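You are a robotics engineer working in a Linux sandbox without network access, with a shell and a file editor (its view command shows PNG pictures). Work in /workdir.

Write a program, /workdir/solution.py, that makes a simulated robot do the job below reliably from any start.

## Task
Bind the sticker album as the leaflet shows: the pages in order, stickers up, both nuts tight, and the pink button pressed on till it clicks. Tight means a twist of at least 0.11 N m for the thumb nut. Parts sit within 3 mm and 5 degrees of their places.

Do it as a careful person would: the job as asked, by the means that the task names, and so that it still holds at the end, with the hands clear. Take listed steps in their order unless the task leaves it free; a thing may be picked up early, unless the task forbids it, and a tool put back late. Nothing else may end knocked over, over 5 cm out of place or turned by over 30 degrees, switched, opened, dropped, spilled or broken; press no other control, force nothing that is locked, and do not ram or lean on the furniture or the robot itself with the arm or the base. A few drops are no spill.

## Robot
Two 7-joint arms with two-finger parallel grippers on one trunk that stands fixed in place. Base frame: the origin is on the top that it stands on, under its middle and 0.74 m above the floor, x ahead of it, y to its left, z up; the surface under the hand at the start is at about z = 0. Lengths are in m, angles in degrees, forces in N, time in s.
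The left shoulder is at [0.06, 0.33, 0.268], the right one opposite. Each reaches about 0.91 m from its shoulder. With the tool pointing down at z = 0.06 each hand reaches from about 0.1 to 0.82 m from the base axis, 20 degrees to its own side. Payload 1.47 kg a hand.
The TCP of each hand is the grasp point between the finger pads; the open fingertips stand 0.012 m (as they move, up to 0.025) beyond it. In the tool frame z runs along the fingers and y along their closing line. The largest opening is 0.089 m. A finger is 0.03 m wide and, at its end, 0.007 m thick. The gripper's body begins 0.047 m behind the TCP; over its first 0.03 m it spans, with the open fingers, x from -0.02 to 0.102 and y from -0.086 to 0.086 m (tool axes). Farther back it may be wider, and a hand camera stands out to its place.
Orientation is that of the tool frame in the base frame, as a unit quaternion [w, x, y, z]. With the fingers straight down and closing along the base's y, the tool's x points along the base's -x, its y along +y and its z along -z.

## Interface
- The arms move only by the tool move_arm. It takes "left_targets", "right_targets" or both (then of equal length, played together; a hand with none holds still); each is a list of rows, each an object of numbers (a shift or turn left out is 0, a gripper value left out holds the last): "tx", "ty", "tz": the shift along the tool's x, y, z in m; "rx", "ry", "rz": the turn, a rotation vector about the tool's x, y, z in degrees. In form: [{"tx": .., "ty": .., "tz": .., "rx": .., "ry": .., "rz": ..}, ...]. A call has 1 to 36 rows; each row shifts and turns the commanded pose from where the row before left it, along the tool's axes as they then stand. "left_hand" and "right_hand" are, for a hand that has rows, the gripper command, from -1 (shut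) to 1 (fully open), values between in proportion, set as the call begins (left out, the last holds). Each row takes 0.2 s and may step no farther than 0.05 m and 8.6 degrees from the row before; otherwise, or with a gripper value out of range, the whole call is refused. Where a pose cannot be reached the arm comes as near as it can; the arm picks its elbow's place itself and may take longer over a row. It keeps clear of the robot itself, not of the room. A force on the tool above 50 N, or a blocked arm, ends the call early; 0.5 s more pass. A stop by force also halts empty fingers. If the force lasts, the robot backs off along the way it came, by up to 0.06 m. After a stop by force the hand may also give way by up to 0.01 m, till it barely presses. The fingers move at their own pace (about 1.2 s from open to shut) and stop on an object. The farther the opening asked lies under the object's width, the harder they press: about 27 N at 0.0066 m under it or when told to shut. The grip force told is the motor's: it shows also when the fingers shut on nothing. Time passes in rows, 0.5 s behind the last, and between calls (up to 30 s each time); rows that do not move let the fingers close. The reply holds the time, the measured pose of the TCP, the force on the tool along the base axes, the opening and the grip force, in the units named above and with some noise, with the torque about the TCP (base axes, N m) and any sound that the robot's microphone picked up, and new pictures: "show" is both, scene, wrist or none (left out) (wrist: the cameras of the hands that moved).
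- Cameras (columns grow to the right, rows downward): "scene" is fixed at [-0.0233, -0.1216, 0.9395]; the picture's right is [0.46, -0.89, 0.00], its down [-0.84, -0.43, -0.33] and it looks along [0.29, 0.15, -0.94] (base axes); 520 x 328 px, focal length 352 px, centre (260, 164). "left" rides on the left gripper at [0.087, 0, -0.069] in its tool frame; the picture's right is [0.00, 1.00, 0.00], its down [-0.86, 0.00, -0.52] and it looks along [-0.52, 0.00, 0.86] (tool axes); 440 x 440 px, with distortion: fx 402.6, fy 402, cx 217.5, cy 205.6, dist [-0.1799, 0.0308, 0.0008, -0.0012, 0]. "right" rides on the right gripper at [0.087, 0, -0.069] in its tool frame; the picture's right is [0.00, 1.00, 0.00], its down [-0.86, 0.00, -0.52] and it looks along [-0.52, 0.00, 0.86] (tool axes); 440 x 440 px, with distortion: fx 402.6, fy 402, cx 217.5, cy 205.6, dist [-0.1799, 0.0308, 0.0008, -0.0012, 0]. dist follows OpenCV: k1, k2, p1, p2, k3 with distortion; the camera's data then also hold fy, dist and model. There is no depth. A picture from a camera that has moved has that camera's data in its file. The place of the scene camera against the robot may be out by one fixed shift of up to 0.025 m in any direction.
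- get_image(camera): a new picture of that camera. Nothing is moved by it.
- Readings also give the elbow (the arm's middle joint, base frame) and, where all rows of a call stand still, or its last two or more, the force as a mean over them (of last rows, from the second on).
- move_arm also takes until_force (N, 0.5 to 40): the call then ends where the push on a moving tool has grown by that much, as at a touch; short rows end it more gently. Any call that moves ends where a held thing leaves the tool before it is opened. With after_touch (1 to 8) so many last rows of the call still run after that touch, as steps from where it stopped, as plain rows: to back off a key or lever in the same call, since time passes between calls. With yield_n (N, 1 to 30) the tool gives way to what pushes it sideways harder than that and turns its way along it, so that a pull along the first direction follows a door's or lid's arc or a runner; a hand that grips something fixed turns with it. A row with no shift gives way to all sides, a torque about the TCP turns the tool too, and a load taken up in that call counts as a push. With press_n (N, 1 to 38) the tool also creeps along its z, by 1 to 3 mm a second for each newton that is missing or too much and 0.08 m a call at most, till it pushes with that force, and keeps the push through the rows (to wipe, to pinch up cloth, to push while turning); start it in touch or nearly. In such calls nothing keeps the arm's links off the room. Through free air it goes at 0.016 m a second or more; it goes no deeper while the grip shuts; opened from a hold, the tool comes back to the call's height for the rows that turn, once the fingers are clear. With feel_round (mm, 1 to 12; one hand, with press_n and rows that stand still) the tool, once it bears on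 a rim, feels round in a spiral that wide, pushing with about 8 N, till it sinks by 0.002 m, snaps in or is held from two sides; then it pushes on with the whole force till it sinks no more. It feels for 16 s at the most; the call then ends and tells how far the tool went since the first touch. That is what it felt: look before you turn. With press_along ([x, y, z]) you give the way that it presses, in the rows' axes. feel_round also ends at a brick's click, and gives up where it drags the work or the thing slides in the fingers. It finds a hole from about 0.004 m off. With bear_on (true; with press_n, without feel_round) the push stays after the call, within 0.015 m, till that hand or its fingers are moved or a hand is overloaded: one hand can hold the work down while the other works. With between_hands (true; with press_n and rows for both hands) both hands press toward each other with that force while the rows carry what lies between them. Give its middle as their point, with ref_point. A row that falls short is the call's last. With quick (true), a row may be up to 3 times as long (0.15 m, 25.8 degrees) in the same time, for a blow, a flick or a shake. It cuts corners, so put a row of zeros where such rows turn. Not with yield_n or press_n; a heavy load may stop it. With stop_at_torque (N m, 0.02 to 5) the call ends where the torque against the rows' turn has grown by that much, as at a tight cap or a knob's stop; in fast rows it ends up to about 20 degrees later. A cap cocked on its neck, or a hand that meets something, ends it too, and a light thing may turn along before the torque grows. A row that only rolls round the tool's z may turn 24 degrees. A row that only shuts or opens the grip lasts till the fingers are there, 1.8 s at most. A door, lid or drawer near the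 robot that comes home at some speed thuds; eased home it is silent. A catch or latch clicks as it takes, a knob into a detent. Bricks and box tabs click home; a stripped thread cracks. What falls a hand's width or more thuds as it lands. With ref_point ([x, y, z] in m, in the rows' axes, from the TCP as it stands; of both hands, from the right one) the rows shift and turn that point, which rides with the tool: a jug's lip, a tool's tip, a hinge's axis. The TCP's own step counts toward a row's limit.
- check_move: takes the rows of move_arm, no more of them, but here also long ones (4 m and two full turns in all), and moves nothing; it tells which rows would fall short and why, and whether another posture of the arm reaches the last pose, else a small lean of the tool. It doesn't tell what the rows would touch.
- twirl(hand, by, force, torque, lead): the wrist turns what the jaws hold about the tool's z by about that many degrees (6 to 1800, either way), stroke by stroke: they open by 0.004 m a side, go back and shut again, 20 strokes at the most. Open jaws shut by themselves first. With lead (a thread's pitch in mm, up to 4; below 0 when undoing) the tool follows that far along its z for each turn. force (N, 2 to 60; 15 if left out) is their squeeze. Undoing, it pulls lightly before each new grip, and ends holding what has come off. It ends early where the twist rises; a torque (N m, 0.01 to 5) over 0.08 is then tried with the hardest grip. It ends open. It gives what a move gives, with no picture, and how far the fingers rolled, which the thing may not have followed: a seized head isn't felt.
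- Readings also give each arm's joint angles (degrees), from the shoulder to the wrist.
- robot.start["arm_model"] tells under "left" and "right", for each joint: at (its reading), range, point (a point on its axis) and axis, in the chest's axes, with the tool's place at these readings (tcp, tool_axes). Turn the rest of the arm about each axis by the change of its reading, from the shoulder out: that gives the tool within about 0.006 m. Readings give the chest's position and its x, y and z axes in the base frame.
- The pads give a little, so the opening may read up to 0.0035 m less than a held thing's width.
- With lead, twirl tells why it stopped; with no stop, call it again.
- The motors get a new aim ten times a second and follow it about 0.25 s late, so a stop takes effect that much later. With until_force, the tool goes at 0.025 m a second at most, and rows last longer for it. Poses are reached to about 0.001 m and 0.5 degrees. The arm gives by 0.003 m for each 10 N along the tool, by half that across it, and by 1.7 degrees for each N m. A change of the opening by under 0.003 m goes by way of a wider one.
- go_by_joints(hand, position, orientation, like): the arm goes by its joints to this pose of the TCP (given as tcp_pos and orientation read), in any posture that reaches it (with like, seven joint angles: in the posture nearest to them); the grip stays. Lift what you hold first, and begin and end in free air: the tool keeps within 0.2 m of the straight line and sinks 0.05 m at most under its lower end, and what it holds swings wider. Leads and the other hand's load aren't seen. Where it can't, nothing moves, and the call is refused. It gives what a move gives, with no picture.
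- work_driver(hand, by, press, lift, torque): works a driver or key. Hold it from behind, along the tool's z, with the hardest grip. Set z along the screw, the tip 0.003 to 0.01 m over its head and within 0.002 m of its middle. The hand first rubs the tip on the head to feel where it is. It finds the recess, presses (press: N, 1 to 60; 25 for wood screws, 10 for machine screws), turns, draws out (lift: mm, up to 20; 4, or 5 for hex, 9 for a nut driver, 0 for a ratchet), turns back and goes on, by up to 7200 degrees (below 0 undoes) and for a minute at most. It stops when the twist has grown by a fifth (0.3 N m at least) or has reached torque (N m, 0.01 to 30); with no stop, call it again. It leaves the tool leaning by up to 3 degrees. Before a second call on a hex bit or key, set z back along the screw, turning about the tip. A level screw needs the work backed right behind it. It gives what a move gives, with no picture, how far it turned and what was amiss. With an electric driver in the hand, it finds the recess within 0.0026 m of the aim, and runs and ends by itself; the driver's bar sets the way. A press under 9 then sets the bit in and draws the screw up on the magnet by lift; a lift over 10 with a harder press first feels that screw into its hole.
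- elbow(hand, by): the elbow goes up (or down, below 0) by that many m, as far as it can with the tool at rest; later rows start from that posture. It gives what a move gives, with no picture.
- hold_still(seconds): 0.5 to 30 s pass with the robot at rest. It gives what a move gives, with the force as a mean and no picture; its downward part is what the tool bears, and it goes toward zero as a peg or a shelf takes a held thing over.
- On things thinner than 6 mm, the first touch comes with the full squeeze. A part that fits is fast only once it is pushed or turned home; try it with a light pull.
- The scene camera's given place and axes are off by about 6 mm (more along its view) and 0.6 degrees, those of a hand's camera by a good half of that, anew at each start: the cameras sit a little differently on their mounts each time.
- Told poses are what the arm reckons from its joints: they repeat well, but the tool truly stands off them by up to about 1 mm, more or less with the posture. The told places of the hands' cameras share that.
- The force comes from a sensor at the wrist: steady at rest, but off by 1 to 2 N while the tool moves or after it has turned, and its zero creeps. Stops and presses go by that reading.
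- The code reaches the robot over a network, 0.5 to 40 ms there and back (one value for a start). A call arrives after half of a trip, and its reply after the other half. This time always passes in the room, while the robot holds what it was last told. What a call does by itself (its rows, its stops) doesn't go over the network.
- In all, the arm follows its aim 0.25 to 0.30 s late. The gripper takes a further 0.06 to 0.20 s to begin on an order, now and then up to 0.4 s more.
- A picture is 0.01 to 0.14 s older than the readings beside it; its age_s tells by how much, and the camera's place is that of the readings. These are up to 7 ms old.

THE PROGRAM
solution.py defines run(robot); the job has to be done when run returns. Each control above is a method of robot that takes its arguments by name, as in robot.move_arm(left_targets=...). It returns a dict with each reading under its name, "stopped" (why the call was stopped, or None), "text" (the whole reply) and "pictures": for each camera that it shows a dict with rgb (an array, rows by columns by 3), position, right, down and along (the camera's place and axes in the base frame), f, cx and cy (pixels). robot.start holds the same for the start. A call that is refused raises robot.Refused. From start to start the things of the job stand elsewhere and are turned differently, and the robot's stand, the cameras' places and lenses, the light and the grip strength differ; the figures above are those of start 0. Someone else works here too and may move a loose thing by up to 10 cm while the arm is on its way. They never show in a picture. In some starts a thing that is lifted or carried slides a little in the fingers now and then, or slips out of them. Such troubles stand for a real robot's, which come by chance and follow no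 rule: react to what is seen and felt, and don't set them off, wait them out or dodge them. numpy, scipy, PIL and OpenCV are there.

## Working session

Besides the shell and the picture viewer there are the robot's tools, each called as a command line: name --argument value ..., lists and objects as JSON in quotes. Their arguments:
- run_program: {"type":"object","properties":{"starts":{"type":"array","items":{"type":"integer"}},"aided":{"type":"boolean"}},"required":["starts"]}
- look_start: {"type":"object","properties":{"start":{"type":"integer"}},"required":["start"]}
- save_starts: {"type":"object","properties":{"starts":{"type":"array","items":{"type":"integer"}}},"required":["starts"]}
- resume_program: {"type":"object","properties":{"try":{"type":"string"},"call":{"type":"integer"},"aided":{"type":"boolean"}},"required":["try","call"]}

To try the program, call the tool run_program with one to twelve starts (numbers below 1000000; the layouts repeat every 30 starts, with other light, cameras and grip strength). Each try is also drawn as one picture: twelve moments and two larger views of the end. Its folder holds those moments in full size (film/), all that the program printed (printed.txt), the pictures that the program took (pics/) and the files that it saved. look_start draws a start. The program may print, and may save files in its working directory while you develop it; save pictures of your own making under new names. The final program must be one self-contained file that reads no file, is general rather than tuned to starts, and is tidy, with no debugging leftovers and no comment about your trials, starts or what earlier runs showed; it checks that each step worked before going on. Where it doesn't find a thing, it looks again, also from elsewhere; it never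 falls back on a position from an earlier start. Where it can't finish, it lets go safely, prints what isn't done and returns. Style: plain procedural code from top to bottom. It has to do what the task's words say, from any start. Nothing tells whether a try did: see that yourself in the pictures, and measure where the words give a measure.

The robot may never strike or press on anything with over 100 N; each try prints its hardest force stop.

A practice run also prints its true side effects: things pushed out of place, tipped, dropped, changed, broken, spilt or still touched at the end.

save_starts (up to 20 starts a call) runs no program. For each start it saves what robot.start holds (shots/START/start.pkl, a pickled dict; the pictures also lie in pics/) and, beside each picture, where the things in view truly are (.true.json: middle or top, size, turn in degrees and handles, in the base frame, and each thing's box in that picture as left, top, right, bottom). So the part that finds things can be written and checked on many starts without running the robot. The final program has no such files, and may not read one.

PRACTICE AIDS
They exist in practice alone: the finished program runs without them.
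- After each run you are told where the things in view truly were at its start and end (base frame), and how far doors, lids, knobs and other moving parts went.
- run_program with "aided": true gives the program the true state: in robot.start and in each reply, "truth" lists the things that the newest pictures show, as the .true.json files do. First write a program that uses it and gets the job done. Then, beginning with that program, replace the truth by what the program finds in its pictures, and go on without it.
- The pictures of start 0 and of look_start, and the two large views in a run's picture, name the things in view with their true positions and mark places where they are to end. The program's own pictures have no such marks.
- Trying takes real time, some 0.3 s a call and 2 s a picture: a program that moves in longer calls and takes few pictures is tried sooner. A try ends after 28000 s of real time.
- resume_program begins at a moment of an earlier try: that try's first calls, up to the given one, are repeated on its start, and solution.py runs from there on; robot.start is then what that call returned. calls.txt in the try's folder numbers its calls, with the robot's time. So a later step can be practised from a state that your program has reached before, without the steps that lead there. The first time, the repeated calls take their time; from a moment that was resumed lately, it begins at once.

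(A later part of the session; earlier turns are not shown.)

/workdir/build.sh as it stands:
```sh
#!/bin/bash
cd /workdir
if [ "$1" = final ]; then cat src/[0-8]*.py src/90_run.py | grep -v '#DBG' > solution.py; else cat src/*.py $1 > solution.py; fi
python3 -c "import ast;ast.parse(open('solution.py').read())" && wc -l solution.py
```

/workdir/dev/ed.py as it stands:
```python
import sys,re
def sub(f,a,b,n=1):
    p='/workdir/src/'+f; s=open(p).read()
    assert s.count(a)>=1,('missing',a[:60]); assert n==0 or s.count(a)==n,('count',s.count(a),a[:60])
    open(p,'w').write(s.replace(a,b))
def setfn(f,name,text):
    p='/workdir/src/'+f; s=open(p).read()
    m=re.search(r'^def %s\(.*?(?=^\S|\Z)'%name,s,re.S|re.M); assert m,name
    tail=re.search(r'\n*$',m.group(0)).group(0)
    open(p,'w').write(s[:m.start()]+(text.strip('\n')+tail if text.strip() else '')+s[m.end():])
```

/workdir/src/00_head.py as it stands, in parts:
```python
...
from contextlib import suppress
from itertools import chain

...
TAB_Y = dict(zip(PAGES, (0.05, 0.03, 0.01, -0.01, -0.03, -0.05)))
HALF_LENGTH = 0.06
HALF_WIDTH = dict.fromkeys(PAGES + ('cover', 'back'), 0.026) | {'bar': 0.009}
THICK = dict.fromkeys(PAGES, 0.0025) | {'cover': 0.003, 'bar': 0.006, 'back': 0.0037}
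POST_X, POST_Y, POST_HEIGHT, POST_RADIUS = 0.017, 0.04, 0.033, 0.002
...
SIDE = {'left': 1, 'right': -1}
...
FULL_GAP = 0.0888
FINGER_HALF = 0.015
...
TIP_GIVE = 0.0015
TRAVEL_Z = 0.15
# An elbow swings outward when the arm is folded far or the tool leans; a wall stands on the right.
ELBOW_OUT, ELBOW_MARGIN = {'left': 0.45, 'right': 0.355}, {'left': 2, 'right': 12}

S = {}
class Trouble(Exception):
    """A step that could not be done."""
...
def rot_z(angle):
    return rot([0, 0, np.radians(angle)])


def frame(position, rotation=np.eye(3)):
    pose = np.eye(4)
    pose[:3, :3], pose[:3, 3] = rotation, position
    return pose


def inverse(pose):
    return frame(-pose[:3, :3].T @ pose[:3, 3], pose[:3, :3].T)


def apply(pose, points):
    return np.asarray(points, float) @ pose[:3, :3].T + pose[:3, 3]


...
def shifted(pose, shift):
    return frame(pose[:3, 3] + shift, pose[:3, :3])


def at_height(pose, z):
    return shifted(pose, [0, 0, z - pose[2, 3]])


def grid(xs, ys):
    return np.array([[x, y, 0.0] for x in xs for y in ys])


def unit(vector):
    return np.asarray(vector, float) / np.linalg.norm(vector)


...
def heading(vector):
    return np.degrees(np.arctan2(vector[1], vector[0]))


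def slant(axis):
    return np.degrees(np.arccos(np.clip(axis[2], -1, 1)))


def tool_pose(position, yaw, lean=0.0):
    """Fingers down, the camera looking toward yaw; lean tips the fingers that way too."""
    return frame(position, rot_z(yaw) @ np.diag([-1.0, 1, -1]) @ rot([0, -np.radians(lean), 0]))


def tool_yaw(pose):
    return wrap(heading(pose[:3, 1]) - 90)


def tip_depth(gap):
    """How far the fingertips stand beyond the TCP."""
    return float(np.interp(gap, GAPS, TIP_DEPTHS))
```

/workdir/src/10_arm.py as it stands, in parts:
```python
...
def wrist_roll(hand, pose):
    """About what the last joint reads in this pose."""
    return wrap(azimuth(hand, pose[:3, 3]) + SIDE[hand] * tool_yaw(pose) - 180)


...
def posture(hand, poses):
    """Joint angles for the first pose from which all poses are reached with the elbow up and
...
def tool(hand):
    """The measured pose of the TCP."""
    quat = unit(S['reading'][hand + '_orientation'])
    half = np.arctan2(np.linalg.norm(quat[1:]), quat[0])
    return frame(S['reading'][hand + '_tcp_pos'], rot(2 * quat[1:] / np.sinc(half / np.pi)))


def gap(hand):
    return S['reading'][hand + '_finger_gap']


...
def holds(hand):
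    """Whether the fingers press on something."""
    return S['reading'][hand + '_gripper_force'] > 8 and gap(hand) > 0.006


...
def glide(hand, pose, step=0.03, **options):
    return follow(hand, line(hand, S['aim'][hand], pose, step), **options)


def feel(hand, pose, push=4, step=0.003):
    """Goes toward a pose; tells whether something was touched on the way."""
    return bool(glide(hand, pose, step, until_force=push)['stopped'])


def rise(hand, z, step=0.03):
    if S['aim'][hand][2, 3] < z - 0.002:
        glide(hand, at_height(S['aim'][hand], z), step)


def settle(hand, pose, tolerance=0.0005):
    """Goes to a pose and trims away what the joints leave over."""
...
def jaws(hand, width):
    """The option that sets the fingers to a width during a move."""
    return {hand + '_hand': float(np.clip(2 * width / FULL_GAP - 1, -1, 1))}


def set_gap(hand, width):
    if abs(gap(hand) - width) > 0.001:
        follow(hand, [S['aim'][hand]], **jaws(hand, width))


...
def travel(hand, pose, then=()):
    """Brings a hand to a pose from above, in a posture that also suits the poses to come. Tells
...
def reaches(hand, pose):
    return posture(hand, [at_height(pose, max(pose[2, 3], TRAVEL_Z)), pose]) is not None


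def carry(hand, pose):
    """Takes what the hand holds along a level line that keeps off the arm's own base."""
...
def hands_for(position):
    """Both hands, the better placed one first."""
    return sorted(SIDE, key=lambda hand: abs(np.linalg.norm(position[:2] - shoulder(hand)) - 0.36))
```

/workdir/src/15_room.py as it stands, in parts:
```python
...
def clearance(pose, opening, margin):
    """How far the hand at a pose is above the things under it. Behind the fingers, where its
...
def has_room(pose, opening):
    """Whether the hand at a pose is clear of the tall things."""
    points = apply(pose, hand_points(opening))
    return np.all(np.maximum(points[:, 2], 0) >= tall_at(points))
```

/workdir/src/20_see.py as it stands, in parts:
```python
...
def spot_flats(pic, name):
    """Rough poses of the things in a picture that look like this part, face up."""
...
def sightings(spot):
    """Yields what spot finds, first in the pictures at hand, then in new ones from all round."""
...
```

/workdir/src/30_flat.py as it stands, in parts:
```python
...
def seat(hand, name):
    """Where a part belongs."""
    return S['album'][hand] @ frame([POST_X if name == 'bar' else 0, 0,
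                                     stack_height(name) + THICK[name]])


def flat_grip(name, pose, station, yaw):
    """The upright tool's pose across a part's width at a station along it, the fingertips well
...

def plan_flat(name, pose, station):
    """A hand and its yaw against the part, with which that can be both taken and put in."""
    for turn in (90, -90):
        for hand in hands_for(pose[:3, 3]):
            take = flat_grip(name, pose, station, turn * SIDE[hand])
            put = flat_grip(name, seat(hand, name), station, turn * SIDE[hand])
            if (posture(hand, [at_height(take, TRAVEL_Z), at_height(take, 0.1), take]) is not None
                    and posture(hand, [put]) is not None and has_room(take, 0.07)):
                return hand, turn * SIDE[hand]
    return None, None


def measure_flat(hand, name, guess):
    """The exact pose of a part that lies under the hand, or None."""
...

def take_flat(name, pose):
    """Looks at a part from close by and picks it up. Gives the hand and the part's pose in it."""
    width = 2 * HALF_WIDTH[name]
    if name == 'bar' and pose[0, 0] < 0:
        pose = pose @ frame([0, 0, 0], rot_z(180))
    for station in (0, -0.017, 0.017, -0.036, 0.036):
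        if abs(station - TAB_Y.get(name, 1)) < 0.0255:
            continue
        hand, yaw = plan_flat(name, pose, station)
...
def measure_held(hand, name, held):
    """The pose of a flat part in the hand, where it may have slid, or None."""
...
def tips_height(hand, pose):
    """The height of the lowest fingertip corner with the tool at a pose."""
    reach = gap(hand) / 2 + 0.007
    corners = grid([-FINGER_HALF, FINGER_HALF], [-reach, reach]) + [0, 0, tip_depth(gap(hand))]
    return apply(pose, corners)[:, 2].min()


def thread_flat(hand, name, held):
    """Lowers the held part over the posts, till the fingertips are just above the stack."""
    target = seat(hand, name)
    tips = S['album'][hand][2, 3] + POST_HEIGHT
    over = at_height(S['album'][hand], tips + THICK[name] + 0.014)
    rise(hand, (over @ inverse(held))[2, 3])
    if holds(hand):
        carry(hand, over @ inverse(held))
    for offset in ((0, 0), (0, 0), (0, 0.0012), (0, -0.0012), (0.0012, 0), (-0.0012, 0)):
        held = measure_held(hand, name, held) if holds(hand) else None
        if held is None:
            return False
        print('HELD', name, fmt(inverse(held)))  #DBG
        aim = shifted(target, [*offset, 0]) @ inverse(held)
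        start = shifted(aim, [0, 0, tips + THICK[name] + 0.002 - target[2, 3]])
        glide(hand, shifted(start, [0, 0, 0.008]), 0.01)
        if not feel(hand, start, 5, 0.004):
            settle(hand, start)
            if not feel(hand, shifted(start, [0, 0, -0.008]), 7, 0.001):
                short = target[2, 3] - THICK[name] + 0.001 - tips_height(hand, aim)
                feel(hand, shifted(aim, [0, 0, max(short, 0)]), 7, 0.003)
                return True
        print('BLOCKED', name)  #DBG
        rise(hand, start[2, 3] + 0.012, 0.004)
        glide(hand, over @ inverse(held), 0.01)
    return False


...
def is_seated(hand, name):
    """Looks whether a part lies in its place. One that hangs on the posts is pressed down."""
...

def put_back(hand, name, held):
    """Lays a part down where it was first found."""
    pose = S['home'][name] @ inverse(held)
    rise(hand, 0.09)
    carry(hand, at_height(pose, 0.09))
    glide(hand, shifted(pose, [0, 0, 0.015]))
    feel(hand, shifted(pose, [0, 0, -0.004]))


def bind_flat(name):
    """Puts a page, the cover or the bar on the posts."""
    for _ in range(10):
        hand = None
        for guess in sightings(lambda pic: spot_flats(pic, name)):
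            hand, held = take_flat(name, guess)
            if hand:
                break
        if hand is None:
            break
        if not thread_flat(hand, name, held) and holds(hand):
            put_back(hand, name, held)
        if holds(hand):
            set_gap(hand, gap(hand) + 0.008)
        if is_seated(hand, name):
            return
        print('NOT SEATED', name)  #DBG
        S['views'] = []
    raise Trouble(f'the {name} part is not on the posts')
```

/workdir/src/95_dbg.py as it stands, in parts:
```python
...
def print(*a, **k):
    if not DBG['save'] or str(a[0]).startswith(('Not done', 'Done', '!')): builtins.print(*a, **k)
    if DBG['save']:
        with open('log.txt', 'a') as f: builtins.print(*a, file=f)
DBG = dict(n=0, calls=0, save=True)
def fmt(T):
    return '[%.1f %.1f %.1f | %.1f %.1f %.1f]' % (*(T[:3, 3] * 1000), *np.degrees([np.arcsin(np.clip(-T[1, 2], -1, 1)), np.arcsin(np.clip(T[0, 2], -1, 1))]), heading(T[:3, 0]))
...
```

```bash
cd /workdir && cp -r src /tmp/src_021 && cat > /tmp/e.py <<'EOF'
exec(open('/workdir/dev/ed.py').read())
F='30_flat.py'
setfn(F,'plan_flat','''
def flat_grips(name, pose, hands, turns=(90, -90)):
    """Yields the grips with which a part can be both taken and put in, as the hand, its turn
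    against the part and the tool's pose. None of them meets the index tab."""
    for station, turn, hand in product((0, -0.017, 0.017, -0.036, 0.036), turns, hands):
        take = flat_grip(name, pose, station, turn * SIDE[hand])
        put = flat_grip(name, seat(hand, name), station, turn * SIDE[hand])
        if (abs(station - TAB_Y.get(name, 1)) > 0.0255 and has_room(take, 0.07)
                and posture(hand, [at_height(take, TRAVEL_Z), at_height(take, 0.1), take]) is not None
                and posture(hand, [put]) is not None):
            yield hand, turn, take


def span(name, pose):
    """A part's width as seen from above."""
    return 2 * HALF_WIDTH[name] * np.hypot(*pose[:2, 0])


def shove_ways(name, pose):
    """Yields strokes of the shut fingers that push a part along its length, as the hand and the
    tool's first and last pose. Those that lead away from the album come first."""
    along, low = unit(pose[:3, 1] * [1, 1, 0]), -np.copysign(HALF_WIDTH[name], pose[2, 0])
    away = np.copysign(1, along @ (pose[:3, 3] - S['middle']))
    for stroke, sign in product((0.07, 0.045), (away, -away)):
        for x in low * np.array([0.6, 1, 1.3, 0, -0.6, -1, -1.3]):
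            band = np.clip([x - FINGER_HALF, x + FINGER_HALF], -abs(low), abs(low))
            top = apply(pose, grid(band, [-sign * HALF_LENGTH]))[:, 2].max()
            end = apply(pose, [x, -sign * HALF_LENGTH, 0])
            path = [tool_pose(end + sign * along * (way - 0.025), heading(along) + 90)
                    for way in np.linspace(0, stroke, 10)]
            ways = []
            for hand, turn in product(hands_for(end), (0, 180)):
                turned = [p @ frame([0, 0, 0], rot_z(turn)) for p in path]
                z = max(p[2, 3] - clearance(p, 0, 0.002) for p in turned) + 0.0015
                first, last = at_height(turned[0], z), at_height(turned[-1], z)
                if z - tip_depth(0) < top - 0.001 and reaches(hand, first) and reaches(hand, last):
                    ways.append((hand, first, last))
            if ways:
                yield min(ways, key=lambda way: abs(wrist_roll(*way[:2])))
                break


def shove(hand, first, last):
    """Goes down behind a part and pushes it."""
    print('SHOVE', hand, fmt(first), fmt(last))  #DBG
    set_gap(hand, 0)
    if travel(hand, at_height(first, max(0.11, first[2, 3] + 0.03)), [first, last]):
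        if feel(hand, first):
            glide(hand, shifted(S['aim'][hand], [0, 0, 0.002]))
        feel(hand, at_height(last, S['aim'][hand][2, 3]), 6)
        glide(hand, shifted(S['aim'][hand], 0.004 * unit(first[:3, 3] - last[:3, 3])))
        rise(hand, 0.11, 0.01)
''')
setfn(F,'take_flat','''
def find_flat(name):
    """Looks for a part, and then at it from close by. Gives the hand that stands over it, its turn
    against the part and the part's exact pose."""
    for guess in sightings(lambda pic: spot_flats(pic, name)):
        if name == 'bar' and guess[0, 0] < 0:
            guess = guess @ frame([0, 0, 0], rot_z(180))
        for hand, turn, take in flat_grips(name, guess, hands_for(guess[:3, 3])):
            z = max(0.11, guess[2, 3] + 0.075)
            hover = at_height(flat_grip(name, guess, 0, turn * SIDE[hand]), z)
            set_gap(hand, FULL_GAP)
            if travel(hand, hover, [take]) or travel(hand, at_height(take, z), [take]):
                pose = measure_flat(hand, name, guess)
                if pose is not None:
                    return hand, turn, pose
                break
    raise Trouble(f'the {name} part was not found')


def take_flat(hand, name, pose, take):
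    """Picks up a part that lies under the hand. Gives its pose in the hand, or None."""
    width, across = 2 * HALF_WIDTH[name], span(name, pose)
    top = take[2, 3] + 0.02 + width * abs(pose[2, 0]) + 0.03 * abs(pose[2, 1])
    glide(hand, at_height(take, top), **jaws(hand, across + 0.01))
    if feel(hand, take):
        growth = tip_depth(across) - tip_depth(gap(hand))
        glide(hand, shifted(S['aim'][hand], [0, 0, growth]))
    if tool(hand)[2, 3] < take[2, 3] + 0.009:
        set_gap(hand, across - 0.012)
        if holds(hand) and across - 0.006 < gap(hand) < width + 0.003:
            held = inverse(tool(hand)) @ pose
            S['home'].setdefault(name, pose)
            rise(hand, tool(hand)[2, 3] + 0.01, 0.005)
            return held
        set_gap(hand, width + 0.01)
    rise(hand, 0.1, 0.01)
    return None
''')
setfn(F,'thread_flat','''
def put_back(hand, name, held):
    """Lays the held part down where it was first found."""
    upright = tool_pose([0, 0, 0], tool_yaw(S['aim'][hand]))
    part, home = upright @ held, S['home'][name]
    turn = rot_z(heading(home[:3, 1]) - heading(part[:3, 1]))
    pose = frame(home[:3, 3], turn) @ shifted(upright, -part[:3, 3])
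    hang = abs(part[2, 0]) * HALF_WIDTH[name] + abs(part[2, 1]) * HALF_LENGTH
    z = S['middle'][2] + POST_HEIGHT + 0.018 + hang - part[2, 3]
    print('PUT BACK', name, fmt(part))  #DBG
    rise(hand, z, 0.01)
    if holds(hand):
        carry(hand, at_height(pose, z))
    if holds(hand):
        glide(hand, shifted(pose, [0, 0, hang + 0.012]), 0.01)
        feel(hand, shifted(pose, [0, 0, -0.004]))


def thread_flat(hand, name, held):
    """Lowers the held part over the posts, till the fingertips are just above the stack. One that
    sits askew in the fingers, or will not go on, is put back."""
    target = seat(hand, name)
    tips = S['album'][hand][2, 3] + POST_HEIGHT
    over = at_height(S['album'][hand], tips + THICK[name] + 0.014)
    for offset in ((0, 0), (0, 0), (0, 0.0012), (0, -0.0012), (0.0012, 0), (-0.0012, 0)):
        if not holds(hand) or slant(-held[:3, 2]) > ASKEW:
            break
        rise(hand, (over @ inverse(held))[2, 3], 0.01)
        if holds(hand):
            carry(hand, over @ inverse(held))
        seen = measure_held(hand, name, held) if holds(hand) else None
        if seen is None:
            break
        held = seen
        print('HELD', name, fmt(inverse(held)))  #DBG
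        if slant(-held[:3, 2]) > ASKEW:
            break
        aim = shifted(target, [*offset, 0]) @ inverse(held)
        start = shifted(aim, [0, 0, tips + THICK[name] + 0.002 - target[2, 3]])
        glide(hand, shifted(start, [0, 0, 0.008]), 0.01)
        if not feel(hand, start, 5, 0.004):
            settle(hand, start)
            if not feel(hand, shifted(start, [0, 0, -0.008]), 7, 0.001):
                short = target[2, 3] - THICK[name] + 0.001 - tips_height(hand, aim)
                feel(hand, shifted(aim, [0, 0, max(short, 0)]), 7, 0.003)
                return
        print('BLOCKED', name)  #DBG
        rise(hand, start[2, 3] + 0.012, 0.004)
    if holds(hand):
        put_back(hand, name, held)
''')
s=open('/workdir/src/'+F).read()
i=s.rindex('def put_back'); j=s.index('def bind_flat')
open('/workdir/src/'+F,'w').write(s[:i]+s[j:])
setfn(F,'bind_flat','''
def bind_flat(name):
    """Puts a page, the cover or the bar on the posts. One that leans too steeply to be gripped, or
    leaves the fingers no room, is first pushed clear. What did not move it is not tried again."""
    last, misses = np.zeros(3), 0
    for _ in range(16):
        hand, turn, pose = find_flat(name)
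        misses = misses + 1 if np.linalg.norm(pose[:3, 3] - last) < 0.01 else 0
        last = pose[:3, 3]
        grips = [take for _, _, take in flat_grips(name, pose, [hand], [turn])
                 if abs(pose[2, 0]) < np.sin(np.radians(STEEP))
                 and clearance(take, span(name, pose) + 0.01, 0.001) > -0.009]
        print('FOUND', name, fmt(inverse(S['album'][hand]) @ pose), 'grips', len(grips), 'misses', misses)  #DBG
        if misses >= len(grips):
            ways = list(shove_ways(name, pose))
            if ways:
                shove(*ways[(misses - len(grips)) % len(ways)])
            elif not grips:
                break
        else:
            held = take_flat(hand, name, pose, grips[misses])
            if held is not None:
                thread_flat(hand, name, held)
                if holds(hand):
                    set_gap(hand, gap(hand) + 0.008)
                if is_seated(hand, name):
                    S['stack'] += THICK[name]
                    return
        print('NOT SEATED', name)  #DBG
        S['views'] = []
    raise Trouble(f'the {name} part is not on the posts')
''')
sub('00_head.py','from itertools import chain','from itertools import chain, product')
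sub('00_head.py',"TRAVEL_Z = 0.15\n","TRAVEL_Z = 0.15\nASKEW, STEEP = 10, 28  # the most that a flat part may lean to be threaded, and to be gripped\n")
EOF
python3 /tmp/e.py && ./build.sh && sed -n '/def is_seated/,$p' src/30_flat.py | head -30
```

```text
1593 solution.py
def is_seated(hand, name):
    """Looks whether a part lies in its place. One that hangs on the posts is pressed down."""
    yaw = tool_yaw(S['aim'][hand])
    rise(hand, 0.085, 0.01)
    glide(hand, view_pose(seat(hand, name)[:3, 3], yaw, 0.11), **jaws(hand, FULL_GAP))
    pic = look(hand)
    track_posts(pic)
    target = seat(hand, name)
    for guess in [target] + spot_flats(pic, name):
        if name == 'bar' and guess[:3, 0] @ target[:3, 0] < 0:
            guess = guess @ frame([0, 0, 0], rot_z(180))
        pose, score = fit_flat(pic, name, guess, (0.003, 0.003, 0.003, 3, 3, 3), True, (6, 4, 3))
        miss = inverse(target) @ pose
        holes = grid([0 if name == 'bar' else POST_X], [-POST_Y, POST_Y])
        off = np.linalg.norm((apply(miss, holes) - holes)[:, :2], axis=1).max()
        print('SEAT', name, fmt(miss), '%.2f' % score, 'off %.1f' % (off * 1000), shows_margin(pic, name, pose))  #DBG
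        if score > 0.45 and off < 0.0035 and shows_margin(pic, name, pose):
            if abs(miss[2, 3]) < 0.0022 and slant(miss[:3, 2]) < 2.5:
                return True
            between = tool_pose(apply(target, holes.mean(0)), yaw)
            return abs(press_on(hand, between, target[2, 3], 6)) < 0.002
    return False


def bind_flat(name):
    """Puts a page, the cover or the bar on the posts. One that leans too steeply to be gripped, or
    leaves the fingers no room, is first pushed clear. What did not move it is not tried again."""
    last, misses = np.zeros(3), 0
    for _ in range(16):
        hand, turn, pose = find_flat(name)
```

```bash
cd /workdir && sed -i 's/    rise(hand, 0.085, 0.01)/    rise(hand, 0.095, 0.01)/' src/30_flat.py && cat > dev/drop.py <<'EOF'

_thread = thread_flat
DROPPED = set()
def thread_flat(hand, name, held):
    if name in DROPPED: return _thread(hand, name, held)
    DROPPED.add(name)
    rng = np.random.default_rng(int(S['reading']['clock'] * 10) + SEED)
    over = at_height(S['album'][hand], S['album'][hand][2, 3] + POST_HEIGHT + THICK[name] + 0.014) @ inverse(held)
    rise(hand, over[2, 3], 0.01)
    way = (S['aim'][hand][:3, 3] - over[:3, 3]) * [1, 1, 0]
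    d = min(rng.uniform(0, 0.115), 0.7 * np.linalg.norm(way) * rng.uniform(0.2, 1) if name in ('cover', 'bar') else 1)
    if holds(hand): carry(hand, shifted(over, unit(way) * d))
    print('DROP', name, 'at %.0f' % (d * 1000), (unit(way) * d * 1000).round())
    if holds(hand): set_gap(hand, gap(hand) + 0.007)
SEED = 0
EOF
./build.sh dev/drop.py
```

```text
1608 solution.py
```

run_program --starts '[0,1,2,3]' --aided true

```text
start 0: the program ran to its end; ended at 1529 s after 791 calls; force stops 0; side effects: none; picture: runs/022_start0/film.png
truly, at the start (base frame, m): sticker page middle [0.322, -0.164, 0.018], turned -90.0 degrees; sticker page middle [0.421, 0.286, 0.018], turned -90.0 degrees; sticker page middle [0.222, -0.164, 0.018], turned -90.0 degrees; sticker page middle [0.221, 0.286, 0.018], turned -90.0 degrees; sticker page middle [0.422, -0.164, 0.018], turned -90.0 degrees; sticker page middle [0.321, 0.286, 0.018], turned -90.0 degrees; album cover middle [0.432, 0.061, 0.021], turned -90.0 degrees; spine bar middle [0.207, 0.061, 0.02], turned -90.0 degrees; thumb nut middle [0.382, 0.178, 0.016], turned -52.0 degrees; thumb nut middle [0.396, 0.381, 0.007], turned 34.0 degrees; press button middle [0.328, 0.156, 0.015], turned 109.0 degrees; album back middle [0.322, 0.061, 0.027], turned -90.0 degrees; cream project board middle [0.322, 0.061, 0.009], turned -90.0 degrees; sticker album leaflet middle [0.608, 0.032, 0.133], turned -88.0 degrees
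truly, at the end (base frame, m): sticker page middle [0.302, 0.08, 0.017], turned -90.0 degrees; sticker page middle [0.318, 0.061, 0.019], turned -90.0 degrees; sticker page middle [0.318, 0.061, 0.022], turned -90.0 degrees; sticker page middle [0.317, 0.061, 0.024], turned -90.0 degrees; sticker page middle [0.317, 0.061, 0.027], turned -90.0 degrees; album cover middle [0.321, 0.061, 0.031], turned -90.0 degrees; spine bar middle [0.338, 0.061, 0.034], turned -90.0 degrees; thumb nut middle [0.338, 0.101, 0.043], turned -143.0 degrees; thumb nut middle [0.337, 0.021, 0.043], turned -167.0 degrees; press button middle [0.309, 0.019, 0.037], turned -165.0 degrees; succulent middle [0.662, 0.561, 0.053], turned 90.0 degrees; ball of twine middle [0.662, -0.449, 0.035], turned 90.0 degrees
Done: the album is bound.

start 1: the program ran to its end; ended at 375 s after 205 calls; force stops 0; side effects: none; picture: runs/022_start1/film.png
truly, at the start (base frame, m): sticker page middle [0.372, -0.214, 0.018], turned -90.0 degrees; sticker page middle [0.471, 0.236, 0.018], turned -90.0 degrees; sticker page middle [0.272, -0.214, 0.018], turned -90.0 degrees; sticker page middle [0.271, 0.236, 0.018], turned -90.0 degrees; sticker page middle [0.472, -0.214, 0.018], turned -90.0 degrees; sticker page middle [0.371, 0.236, 0.018], turned -90.0 degrees; album cover middle [0.482, 0.011, 0.021], turned -90.0 degrees; spine bar middle [0.257, 0.011, 0.02], turned -90.0 degrees; thumb nut middle [0.411, 0.113, 0.016], turned 62.0 degrees; press button middle [0.138, -0.032, 0.006], turned 127.0 degrees; album back middle [0.372, 0.011, 0.027], turned -90.0 degrees; cream project board middle [0.372, 0.011, 0.009], turned -90.0 degrees; sticker album leaflet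 middle [0.656, 0.022, 0.133], turned -92.0 degrees
truly, at the end (base frame, m): sticker page middle [0.355, -0.01, 0.014], turned -95.0 degrees; sticker page middle [0.471, 0.236, 0.018], turned -90.0 degrees; sticker page middle [0.272, -0.214, 0.018], turned -90.0 degrees; sticker page middle [0.271, 0.236, 0.018], turned -90.0 degrees; sticker page middle [0.472, -0.214, 0.018], turned -90.0 degrees; sticker page middle [0.371, 0.236, 0.018], turned -90.0 degrees; album cover middle [0.482, 0.011, 0.021], turned -90.0 degrees; spine bar middle [0.257, 0.011, 0.02], turned -90.0 degrees; thumb nut middle [0.411, 0.113, 0.016], turned 62.0 degrees; thumb nut middle [0.528, 0.364, 0.007], turned 34.0 degrees; press button middle [0.138, -0.032, 0.006], turned 127.0 degrees; succulent middle [0.712, 0.511, 0.053], turned 90.0 degrees; ball of twine middle [0.712, -0.499, 0.035], turned 90.0 degrees
Not done: red, orange, yellow, green, blue, purple, cover, bar, first nut, second nut, button (the red part is not on the posts)

start 2: the program ran to its end; ended at 1618 s after 867 calls; force stops 0; side effects: none; picture: runs/022_start2/film.png
truly, at the start (base frame, m): sticker page middle [0.372, -0.314, 0.018], turned -90.0 degrees; sticker page middle [0.471, 0.136, 0.018], turned -90.0 degrees; sticker page middle [0.272, -0.314, 0.018], turned -90.0 degrees; sticker page middle [0.271, 0.136, 0.018], turned -90.0 degrees; sticker page middle [0.472, -0.314, 0.018], turned -90.0 degrees; sticker page middle [0.371, 0.136, 0.018], turned -90.0 degrees; album cover middle [0.482, -0.089, 0.021], turned -90.0 degrees; spine bar middle [0.257, -0.089, 0.02], turned -90.0 degrees; thumb nut middle [0.196, 0.232, 0.007], turned 83.0 degrees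; thumb nut middle [0.518, -0.222, 0.016], turned -69.0 degrees; sticker album leaflet middle [0.657, -0.144, 0.133], turned -92.0 degrees; album back middle [0.372, -0.089, 0.027], turned -90.0 degrees; cream project board middle [0.372, -0.089, 0.009], turned -90.0 degrees
truly, at the end (base frame, m): sticker page middle [0.368, -0.089, 0.014], turned -90.0 degrees; sticker page middle [0.357, -0.063, 0.017], turned -76.0 degrees; sticker page middle [0.369, -0.09, 0.019], turned -91.0 degrees; sticker page middle [0.369, -0.09, 0.022], turned -91.0 degrees; sticker page middle [0.368, -0.089, 0.024], turned -89.0 degrees; sticker page middle [0.369, -0.089, 0.027], turned -89.0 degrees; album cover middle [0.429, -0.078, 0.015], turned -88.0 degrees; spine bar middle [0.257, -0.089, 0.02], turned -90.0 degrees; thumb nut middle [0.196, 0.232, 0.007], turned 83.0 degrees; thumb nut middle [0.518, -0.222, 0.016], turned -69.0 degrees; press button middle [0.177, -0.173, 0.006], turned 83.0 degrees; ball of twine middle [0.712, -0.599, 0.035], turned 90.0 degrees
Not done: cover, bar, first nut, second nut, button (the cover part is not on the posts)

start 3: the program ran to its end; ended at 230 s after 131 calls; force stops 0; side effects: none; picture: runs/022_start3/film.png
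truly, at the start (base frame, m): sticker page middle [0.322, -0.214, 0.018], turned -90.0 degrees; sticker page middle [0.422, 0.236, 0.018], turned -90.0 degrees; sticker page middle [0.222, -0.214, 0.018], turned -90.0 degrees; sticker page middle [0.222, 0.236, 0.018], turned -90.0 degrees; sticker page middle [0.422, -0.214, 0.018], turned -90.0 degrees; sticker page middle [0.322, 0.236, 0.018], turned -90.0 degrees; album cover middle [0.432, 0.011, 0.021], turned -90.0 degrees; spine bar middle [0.207, 0.011, 0.02], turned -90.0 degrees; thumb nut middle [0.457, -0.082, 0.016], turned 20.0 degrees; thumb nut middle [0.327, -0.099, 0.016], turned -88.0 degrees; press button middle [0.118, -0.026, 0.006], turned -7.0 degrees; album back middle [0.322, 0.011, 0.027], turned -90.0 degrees; cream project board middle [0.322, 0.011, 0.009], turned -90.0 degrees; sticker album leaflet middle [0.619, 0.029, 0.133], turned -92.0 degrees
truly, at the end (base frame, m): sticker page middle [0.319, 0.011, 0.014], turned -90.0 degrees; sticker page middle [0.422, 0.236, 0.018], turned -90.0 degrees; sticker page middle [0.222, -0.214, 0.018], turned -90.0 degrees; sticker page middle [0.222, 0.236, 0.018], turned -90.0 degrees; sticker page middle [0.422, -0.214, 0.018], turned -90.0 degrees; sticker page middle [0.322, 0.236, 0.018], turned -90.0 degrees; album cover middle [0.432, 0.011, 0.021], turned -90.0 degrees; spine bar middle [0.207, 0.011, 0.02], turned -90.0 degrees; thumb nut middle [0.457, -0.082, 0.016], turned 20.0 degrees; thumb nut middle [0.327, -0.099, 0.016], turned -87.0 degrees; press button middle [0.118, -0.026, 0.006], turned -7.0 degrees; ball of twine middle [0.662, -0.5, 0.035], turned 90.0 degrees
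Not done: orange, yellow, green, blue, purple, cover, bar, first nut, second nut, button (the orange part was not found)
```

```bash
cd /workdir; for s in 0 1 2 3; do echo == $s; grep -v "^  \|^HELD\|^touch\|^CAL\|^PLAN\|^ROUND\|^NOT SEATED" runs/022_start$s/log.txt | cut -c1-130 | grep -v "^POSTS" | head -70; done
```

```text
== 0
STATE cal at call 33
FOUND red [2.8 -225.0 6.7 | 0.0 -0.0 0.0] grips 4 misses 0
DROP red at 75 [  1. -75.   0.]
SEAT red [-0.4 0.8 -0.7 | 0.6 2.0 0.9] 0.17 off 1.5 False
SEAT red [-3.1 -69.7 17.9 | 4.2 -35.9 -1.5] 0.94 off 70.5 True
FOUND red [-4.1 -73.7 17.4 | 4.2 -36.4 -1.7] grips 0 misses 0
SHOVE left [302.5 72.3 44.7 | -0.0 0.0 1.5] [304.3 2.4 44.7 | -0.0 0.0 1.5]
FOUND red [-5.5 -86.0 1.4 | 2.8 0.4 7.8] grips 4 misses 0
SEAT red [-0.5 -1.0 -1.7 | -1.0 0.2 -0.1] 0.94 off 1.2 True
FOUND orange [102.9 224.0 6.8 | -0.0 -0.0 -0.2] grips 3 misses 0
DROP orange at 19 [ 8. 17.  0.]
SEAT orange [0.0 0.2 -0.3 | 3.0 -1.5 -0.4] 0.66 off 0.2 True
HOME 0.3 False
FOUND yellow [-97.8 -225.4 6.7 | -0.0 -0.0 -0.4] grips 3 misses 0
DROP yellow at 52 [-21. -48.   0.]
SEAT yellow [-1.4 -1.0 -1.3 | -2.6 -1.0 -0.6] 0.49 off 2.2 False
SEAT yellow [-22.3 -31.9 -7.4 | -8.0 -0.6 0.4] 0.82 off 39.3 True
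FOUND yellow [-22.2 -48.3 5.1 | 9.4 -0.8 0.6] grips 1 misses 0
BLOCKED yellow
SEAT yellow [-0.5 0.4 -0.3 | 0.2 0.2 -0.1] 0.97 off 0.7 True
FOUND green [-97.4 225.1 6.7 | 0.0 0.0 -0.2] grips 3 misses 0
DROP green at 108 [-43.  99.   0.]
SEAT green [-0.4 -0.3 -1.5 | -2.6 0.7 -0.6] 0.49 off 0.9 False
FOUND green [-44.6 98.9 5.3 | -5.9 -1.9 -0.9] grips 3 misses 0
SEAT green [-0.2 0.7 -0.6 | 0.0 -0.5 0.1] 0.97 off 0.8 True
FOUND blue [100.4 -226.1 6.7 | 0.0 -0.0 -0.2] grips 3 misses 0
DROP blue at 64 [ 26. -59.   0.]
SEAT blue [-0.0 -0.2 -2.1 | -0.8 -0.2 0.1] 0.67 off 0.2 False
SEAT blue [32.3 -51.1 10.5 | 0.8 47.6 0.5] 0.93 off 57.7 True
FOUND blue [34.4 -55.4 16.2 | 0.5 48.6 -0.4] grips 0 misses 0
SHOVE left [366.7 90.6 49.7 | -0.0 0.0 -0.7] [365.9 20.6 49.7 | -0.0 0.0 -0.7]
FOUND blue [43.7 -87.7 6.0 | 1.7 17.0 -5.3] grips 0 misses 0
SHOVE left [387.6 56.6 35.9 | -0.0 0.0 -5.2] [381.2 -13.1 35.9 | -0.0 0.0 -5.2]
FOUND blue [40.0 -125.1 -1.3 | 0.3 -0.2 -8.2] grips 2 misses 0
SEAT blue [0.0 0.0 0.0 | -0.0 0.0 0.0] 0.00 off 0.0 False
SEAT blue [39.1 -123.9 -13.6 | 0.2 -0.1 -7.9] 0.98 off 134.2 True
FOUND blue [39.1 -124.1 -1.5 | 0.2 -0.1 -7.9] grips 2 misses 1
SEAT blue [-1.1 0.5 0.3 | 0.3 -0.1 0.0] 0.97 off 1.3 True
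FOUND purple [2.0 224.3 6.7 | -0.0 0.0 -0.2] grips 4 misses 0
DROP purple at 34 [ 0. 34.  0.]
SEAT purple [-0.5 1.8 -3.0 | 2.8 -2.1 -0.4] 0.63 off 1.9 True
HOME 12.2 False
FOUND purple [-2.9 34.0 28.7 | -3.0 -25.3 1.8] grips 2 misses 0
PUT BACK purple [-1.3 17.2 -6.9 | -2.9 -25.4 1.8]
SEAT purple [0.0 0.0 0.0 | -0.0 0.0 0.0] 0.00 off 0.0 False
FOUND purple [17.1 224.4 6.7 | -0.0 0.0 -1.1] grips 4 misses 0
SEAT purple [-0.1 0.1 -0.2 | -0.3 0.0 0.2] 0.94 off 0.3 True
FOUND cover [110.1 0.1 7.1 | -0.0 -0.0 -0.3] grips 5 misses 0
DROP cover at 44 [44. -0.  0.]
SEAT cover [-1.1 -2.5 3.5 | 0.4 0.7 0.2] 0.45 off 2.8 True
SEAT cover [43.5 -0.2 -7.3 | -0.7 23.5 -0.6] 0.88 off 42.2 True
FOUND cover [44.7 0.9 8.5 | 0.2 24.5 0.3] grips 0 misses 0
SHOVE right [378.8 -23.6 35.9 | -0.0 0.0 -0.0] [378.8 46.4 35.9 | -0.0 0.0 -0.0]
FOUND cover [51.1 52.7 7.8 | 0.2 20.3 -1.8] grips 1 misses 0
FOUND cover [51.4 52.7 7.6 | 0.1 20.3 -1.9] grips 1 misses 1
SHOVE left [383.4 27.7 35.9 | -0.0 0.0 -1.8] [385.6 97.6 35.9 | -0.0 0.0 -1.8]
FOUND cover [52.9 103.9 0.5 | -0.7 3.1 -1.3] grips 4 misses 0
FOUND cover [58.3 103.8 0.1 | -1.6 0.4 -1.6] grips 4 misses 1
SEAT cover [0.0 0.1 -1.4 | 0.3 0.1 0.3] 0.94 off 0.3 True
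FOUND bar [-114.8 1.2 10.3 | -0.0 -0.0 -0.3] grips 5 misses 0
DROP bar at 29 [-29.   0.   0.]
SEAT bar [0.0 0.0 0.0 | -0.0 0.0 0.0] 0.00 off 0.0 False
SEAT bar [-73.4 2.3 -18.8 | 1.4 -32.1 3.2] 0.98 off 75.5 True
FOUND bar [-57.6 6.5 -10.3 | 9.7 -38.7 -6.1] grips 0 misses 0
SHOVE left [255.2 151.2 35.9 | -0.0 0.0 2.3] [258.0 81.2 35.9 | -0.0 0.0 2.3]
FOUND bar [-53.6 -45.4 3.6 | -1.4 -0.1 2.5] grips 1 misses 0
SEAT bar [-0.7 0.4 0.1 | -1.1 1.2 0.1] 0.99 off 0.9 True
STATE  at call 560
REF nut 0.5
TAP nut [0. 0. 0.] 3.7 [-0.2 -0.1  0.4]
== 1
STATE cal at call 34
FOUND red [2.6 -225.1 6.8 | 0.0 0.0 0.0] grips 4 misses 0
DROP red at 10 [  0. -10.   0.]
SEAT red [-1.9 -5.4 -7.0 | -1.5 2.1 -2.3] 0.36 off 7.0 True
SEAT red [-5.4 -11.7 18.2 | 0.7 -35.7 -5.7] 0.95 off 17.0 True
FOUND red [-6.3 -13.1 18.6 | 0.5 -36.4 -5.3] grips 0 misses 0
SHOVE left [358.4 83.3 41.5 | -0.0 0.0 -3.2] [354.4 13.4 41.5 | -0.0 0.0 -3.2]
FOUND red [-10.0 -22.1 2.8 | 0.3 0.0 -5.5] grips 2 misses 0
FOUND red [-13.3 -21.5 2.7 | 0.4 0.2 -5.1] grips 1 misses 1
FOUND red [-13.3 -21.5 2.8 | 0.4 0.2 -5.1] grips 1 misses 2
FOUND red [-13.1 -21.7 2.8 | 0.3 0.0 -5.1] grips 2 misses 3
FOUND red [-13.3 -21.5 2.7 | 0.2 0.0 -5.1] grips 1 misses 4
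FOUND red [-13.2 -21.7 2.8 | 0.3 0.2 -5.1] grips 2 misses 5
FOUND red [-13.2 -21.5 2.8 | 0.4 -0.2 -5.1] grips 1 misses 6
FOUND red [-13.2 -21.7 2.8 | 0.4 0.2 -5.1] grips 2 misses 7
FOUND red [-13.2 -21.5 2.7 | 0.0 -0.1 -5.2] grips 1 misses 8
FOUND red [-13.3 -21.6 2.8 | 0.4 0.2 -5.1] grips 2 misses 9
FOUND red [-13.2 -21.5 2.9 | 0.3 -0.1 -5.1] grips 1 misses 10
FOUND red [-13.4 -21.8 2.8 | 0.3 -0.2 -5.1] grips 2 misses 11
FOUND red [-13.2 -21.5 2.9 | 0.3 0.2 -5.1] grips 1 misses 12
FOUND red [-13.1 -21.7 2.9 | 0.5 0.3 -5.1] grips 2 misses 13
Not done: red, orange, yellow, green, blue, purple, cover, bar, first nut, second nut, button (the red part is not on the posts)
== 2
STATE cal at call 34
FOUND red [3.4 -225.5 6.4 | -0.0 -0.0 0.0] grips 4 misses 0
DROP red at 37 [  0. -37.   0.]
SEAT red [1.5 1.4 0.8 | -0.3 -0.1 1.7] 0.21 off 3.3 False
SEAT red [-3.8 -35.6 20.1 | 6.9 -38.0 3.1] 0.96 off 37.1 True
FOUND red [-4.3 -38.9 18.6 | 6.7 -38.8 3.4] grips 0 misses 0
SHOVE right [347.0 -44.1 42.0 | -0.0 0.0 6.2] [354.6 -113.7 42.0 | -0.0 0.0 6.2]
FOUND red [-10.8 -46.9 2.8 | 0.5 0.0 3.1] grips 2 misses 0
SEAT red [-2.0 1.6 1.0 | 1.4 0.7 -2.3] 0.11 off 3.8 False
SEAT red [-17.0 -47.5 -0.8 | -0.0 -0.4 2.7] 0.97 off 50.4 True
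FOUND red [-16.9 -47.4 2.4 | 0.4 0.1 2.7] grips 2 misses 1
SEAT red [-0.1 0.1 -1.8 | -0.7 0.1 0.1] 0.80 off 0.2 True
FOUND orange [102.5 225.2 6.7 | -0.0 0.0 -0.0] grips 3 misses 0
DROP orange at 30 [13. 28.  0.]
SEAT orange [0.0 1.9 -2.7 | 1.9 -0.0 0.4] 0.55 off 2.0 True
HOME 0.4 False
FOUND yellow [-95.7 -225.7 6.7 | -0.0 0.0 0.1] grips 2 misses 0
DROP yellow at 71 [-28. -65.   0.]
SEAT yellow [-0.5 1.4 -2.6 | 2.2 2.5 0.6] 0.58 off 1.7 False
FOUND yellow [-27.5 -65.8 3.4 | 5.6 -0.4 -0.2] grips 2 misses 0
SEAT yellow [-0.6 0.2 -0.5 | -0.1 -0.8 0.1] 0.95 off 0.8 True
FOUND green [-97.6 224.7 6.7 | -0.0 -0.0 -0.1] grips 3 misses 0
DROP green at 88 [-35.  81.   0.]
SEAT green [-0.8 1.2 -1.2 | 2.9 1.6 0.5] 0.72 off 1.7 False
SEAT green [-33.3 82.0 -3.2 | -5.4 -1.2 1.3] 1.00 off 89.0 True
FOUND green [-33.6 80.9 7.8 | -5.2 -1.3 1.2] grips 3 misses 0
SEAT green [0.4 -0.7 -0.6 | -0.2 0.0 -0.6] 0.88 off 1.2 True
FOUND blue [103.3 -225.5 6.4 | 0.0 -0.0 0.0] grips 3 misses 0
DROP blue at 56 [ 23. -51.   0.]
SEAT blue [0.4 -0.9 -3.1 | -0.2 -1.2 -0.7] 0.77 off 1.4 False
SEAT blue [33.3 -42.9 9.8 | 5.3 45.5 -5.6] 0.94 off 55.0 True
FOUND blue [36.1 -48.3 13.8 | 4.4 47.9 -8.5] grips 0 misses 0
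SHOVE left [429.4 -54.4 42.0 | -0.0 0.0 -7.1] [420.8 -123.9 42.0 | -0.0 0.0 -7.1]
FOUND blue [42.4 -101.7 5.7 | 2.2 16.6 -6.9] grips 1 misses 0
FOUND blue [47.2 -101.9 0.4 | 2.2 -0.1 -7.4] grips 2 misses 1
FOUND blue [47.5 -101.7 0.4 | 2.2 -0.2 -7.2] grips 2 misses 2
SHOVE right [446.2 -108.4 35.9 | -0.0 0.0 -7.3] [437.4 -177.8 35.9 | -0.0 0.0 -7.3]
FOUND blue [47.6 -101.6 0.4 | 2.2 0.0 -7.2] grips 2 misses 3
SHOVE right [446.4 -108.3 35.9 | -0.0 0.0 -7.3] [440.7 -152.9 35.9 | -0.0 0.0 -7.3]
FOUND blue [47.6 -101.8 0.4 | 2.2 -0.2 -7.2] grips 2 misses 4
SHOVE right [446.4 -108.4 35.9 | -0.0 0.0 -7.3] [437.6 -177.9 35.9 | -0.0 0.0 -7.3]
FOUND blue [47.5 -101.6 0.5 | 2.2 -0.2 -7.2] grips 2 misses 5
SHOVE right [446.3 -108.3 35.9 | -0.0 0.0 -7.3] [440.6 -153.0 35.9 | -0.0 0.0 -7.3]
FOUND blue [47.6 -101.7 0.5 | 2.2 0.2 -7.2] grips 2 misses 6
SHOVE right [446.3 -108.4 35.9 | -0.0 0.0 -7.2] [437.5 -177.8 35.9 | -0.0 0.0 -7.2]
FOUND blue [47.6 -101.8 0.4 | 2.2 -0.1 -7.2] grips 2 misses 7
SHOVE right [446.3 -108.5 35.9 | -0.0 0.0 -7.3] [440.7 -153.1 35.9 | -0.0 0.0 -7.3]
FOUND blue [47.5 -101.7 0.5 | 2.2 -0.1 -7.2] grips 2 misses 8
SHOVE right [446.3 -108.4 35.9 | -0.0 0.0 -7.3] [437.5 -177.8 35.9 | -0.0 0.0 -7.3]
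FOUND blue [47.5 -101.7 0.5 | 2.3 -0.1 -7.2] grips 2 misses 9
SHOVE right [446.3 -108.4 35.9 | -0.0 0.0 -7.2] [440.6 -153.0 35.9 | -0.0 0.0 -7.2]
FOUND blue [47.6 -102.0 0.6 | 2.2 -0.4 -7.2] grips 2 misses 10
SHOVE right [430.9 -106.7 35.9 | -0.0 0.0 -7.3] [422.0 -176.2 35.9 | -0.0 0.0 -7.3]
FOUND blue [46.1 -113.8 -2.2 | 0.4 -0.1 -7.3] grips 2 misses 0
FOUND blue [43.9 -113.4 -1.4 | 0.3 -0.0 -8.0] grips 2 misses 1
SEAT blue [0.3 0.4 -0.5 | 0.1 -0.2 0.3] 0.97 off 0.8 True
FOUND purple [2.6 224.9 6.7 | -0.0 -0.0 -0.1] grips 4 misses 0
DROP purple at 88 [ 1. 88.  0.]
SEAT purple [0.3 1.0 -2.4 | -0.5 -2.0 0.2] 0.71 off 1.2 False
SEAT purple [0.9 89.3 2.7 | -15.8 -8.8 -0.2] 0.99 off 90.8 True
FOUND purple [0.7 87.8 18.9 | -15.6 -8.8 -0.1] grips 4 misses 0
PUT BACK purple [0.3 -0.4 -10.1 | -15.3 -9.0 0.1]
SEAT purple [0.0 0.0 0.0 | -0.0 0.0 0.0] 0.00 off 0.0 False
FOUND purple [2.4 222.8 6.7 | -0.0 -0.0 -0.4] grips 4 misses 0
SEAT purple [0.4 0.5 -0.6 | -0.0 -0.2 0.4] 0.94 off 0.9 True
FOUND cover [99.1 1.7 6.8 | 0.0 0.0 15.9] grips 5 misses 0
DROP cover at 58 [58.  1.  0.]
SEAT cover [0.0 0.0 0.0 | -0.0 0.0 0.0] 0.00 off 0.0 False
SEAT cover [59.1 1.8 -17.5 | -0.3 4.6 -0.0] 1.00 off 59.1 True
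FOUND cover [59.2 1.1 0.2 | 0.0 3.8 0.1] grips 0 misses 0
== 3
STATE cal at call 33
FOUND red [3.5 -225.2 6.6 | 0.0 -0.0 0.1] grips 4 misses 0
DROP red at 38 [  0. -38.   0.]
SEAT red [0.8 -0.4 -0.6 | -0.5 -1.5 -0.8] 0.13 off 1.4 False
SEAT red [-5.1 -35.6 19.6 | 5.8 -36.4 2.0] 0.97 off 37.3 True
FOUND red [-6.2 -39.2 18.4 | 5.6 -37.1 2.3] grips 0 misses 0
SHOVE right [295.8 55.4 41.8 | -0.0 0.0 4.7] [301.6 -14.3 41.8 | -0.0 0.0 4.7]
FOUND red [-10.9 -42.7 7.5 | -3.5 -1.3 -0.7] grips 2 misses 0
SEAT red [0.6 -0.4 -0.2 | -0.1 -0.3 -0.1] 0.98 off 0.8 True
Not done: orange, yellow, green, blue, purple, cover, bar, first nut, second nut, button (the orange part was not found)
```

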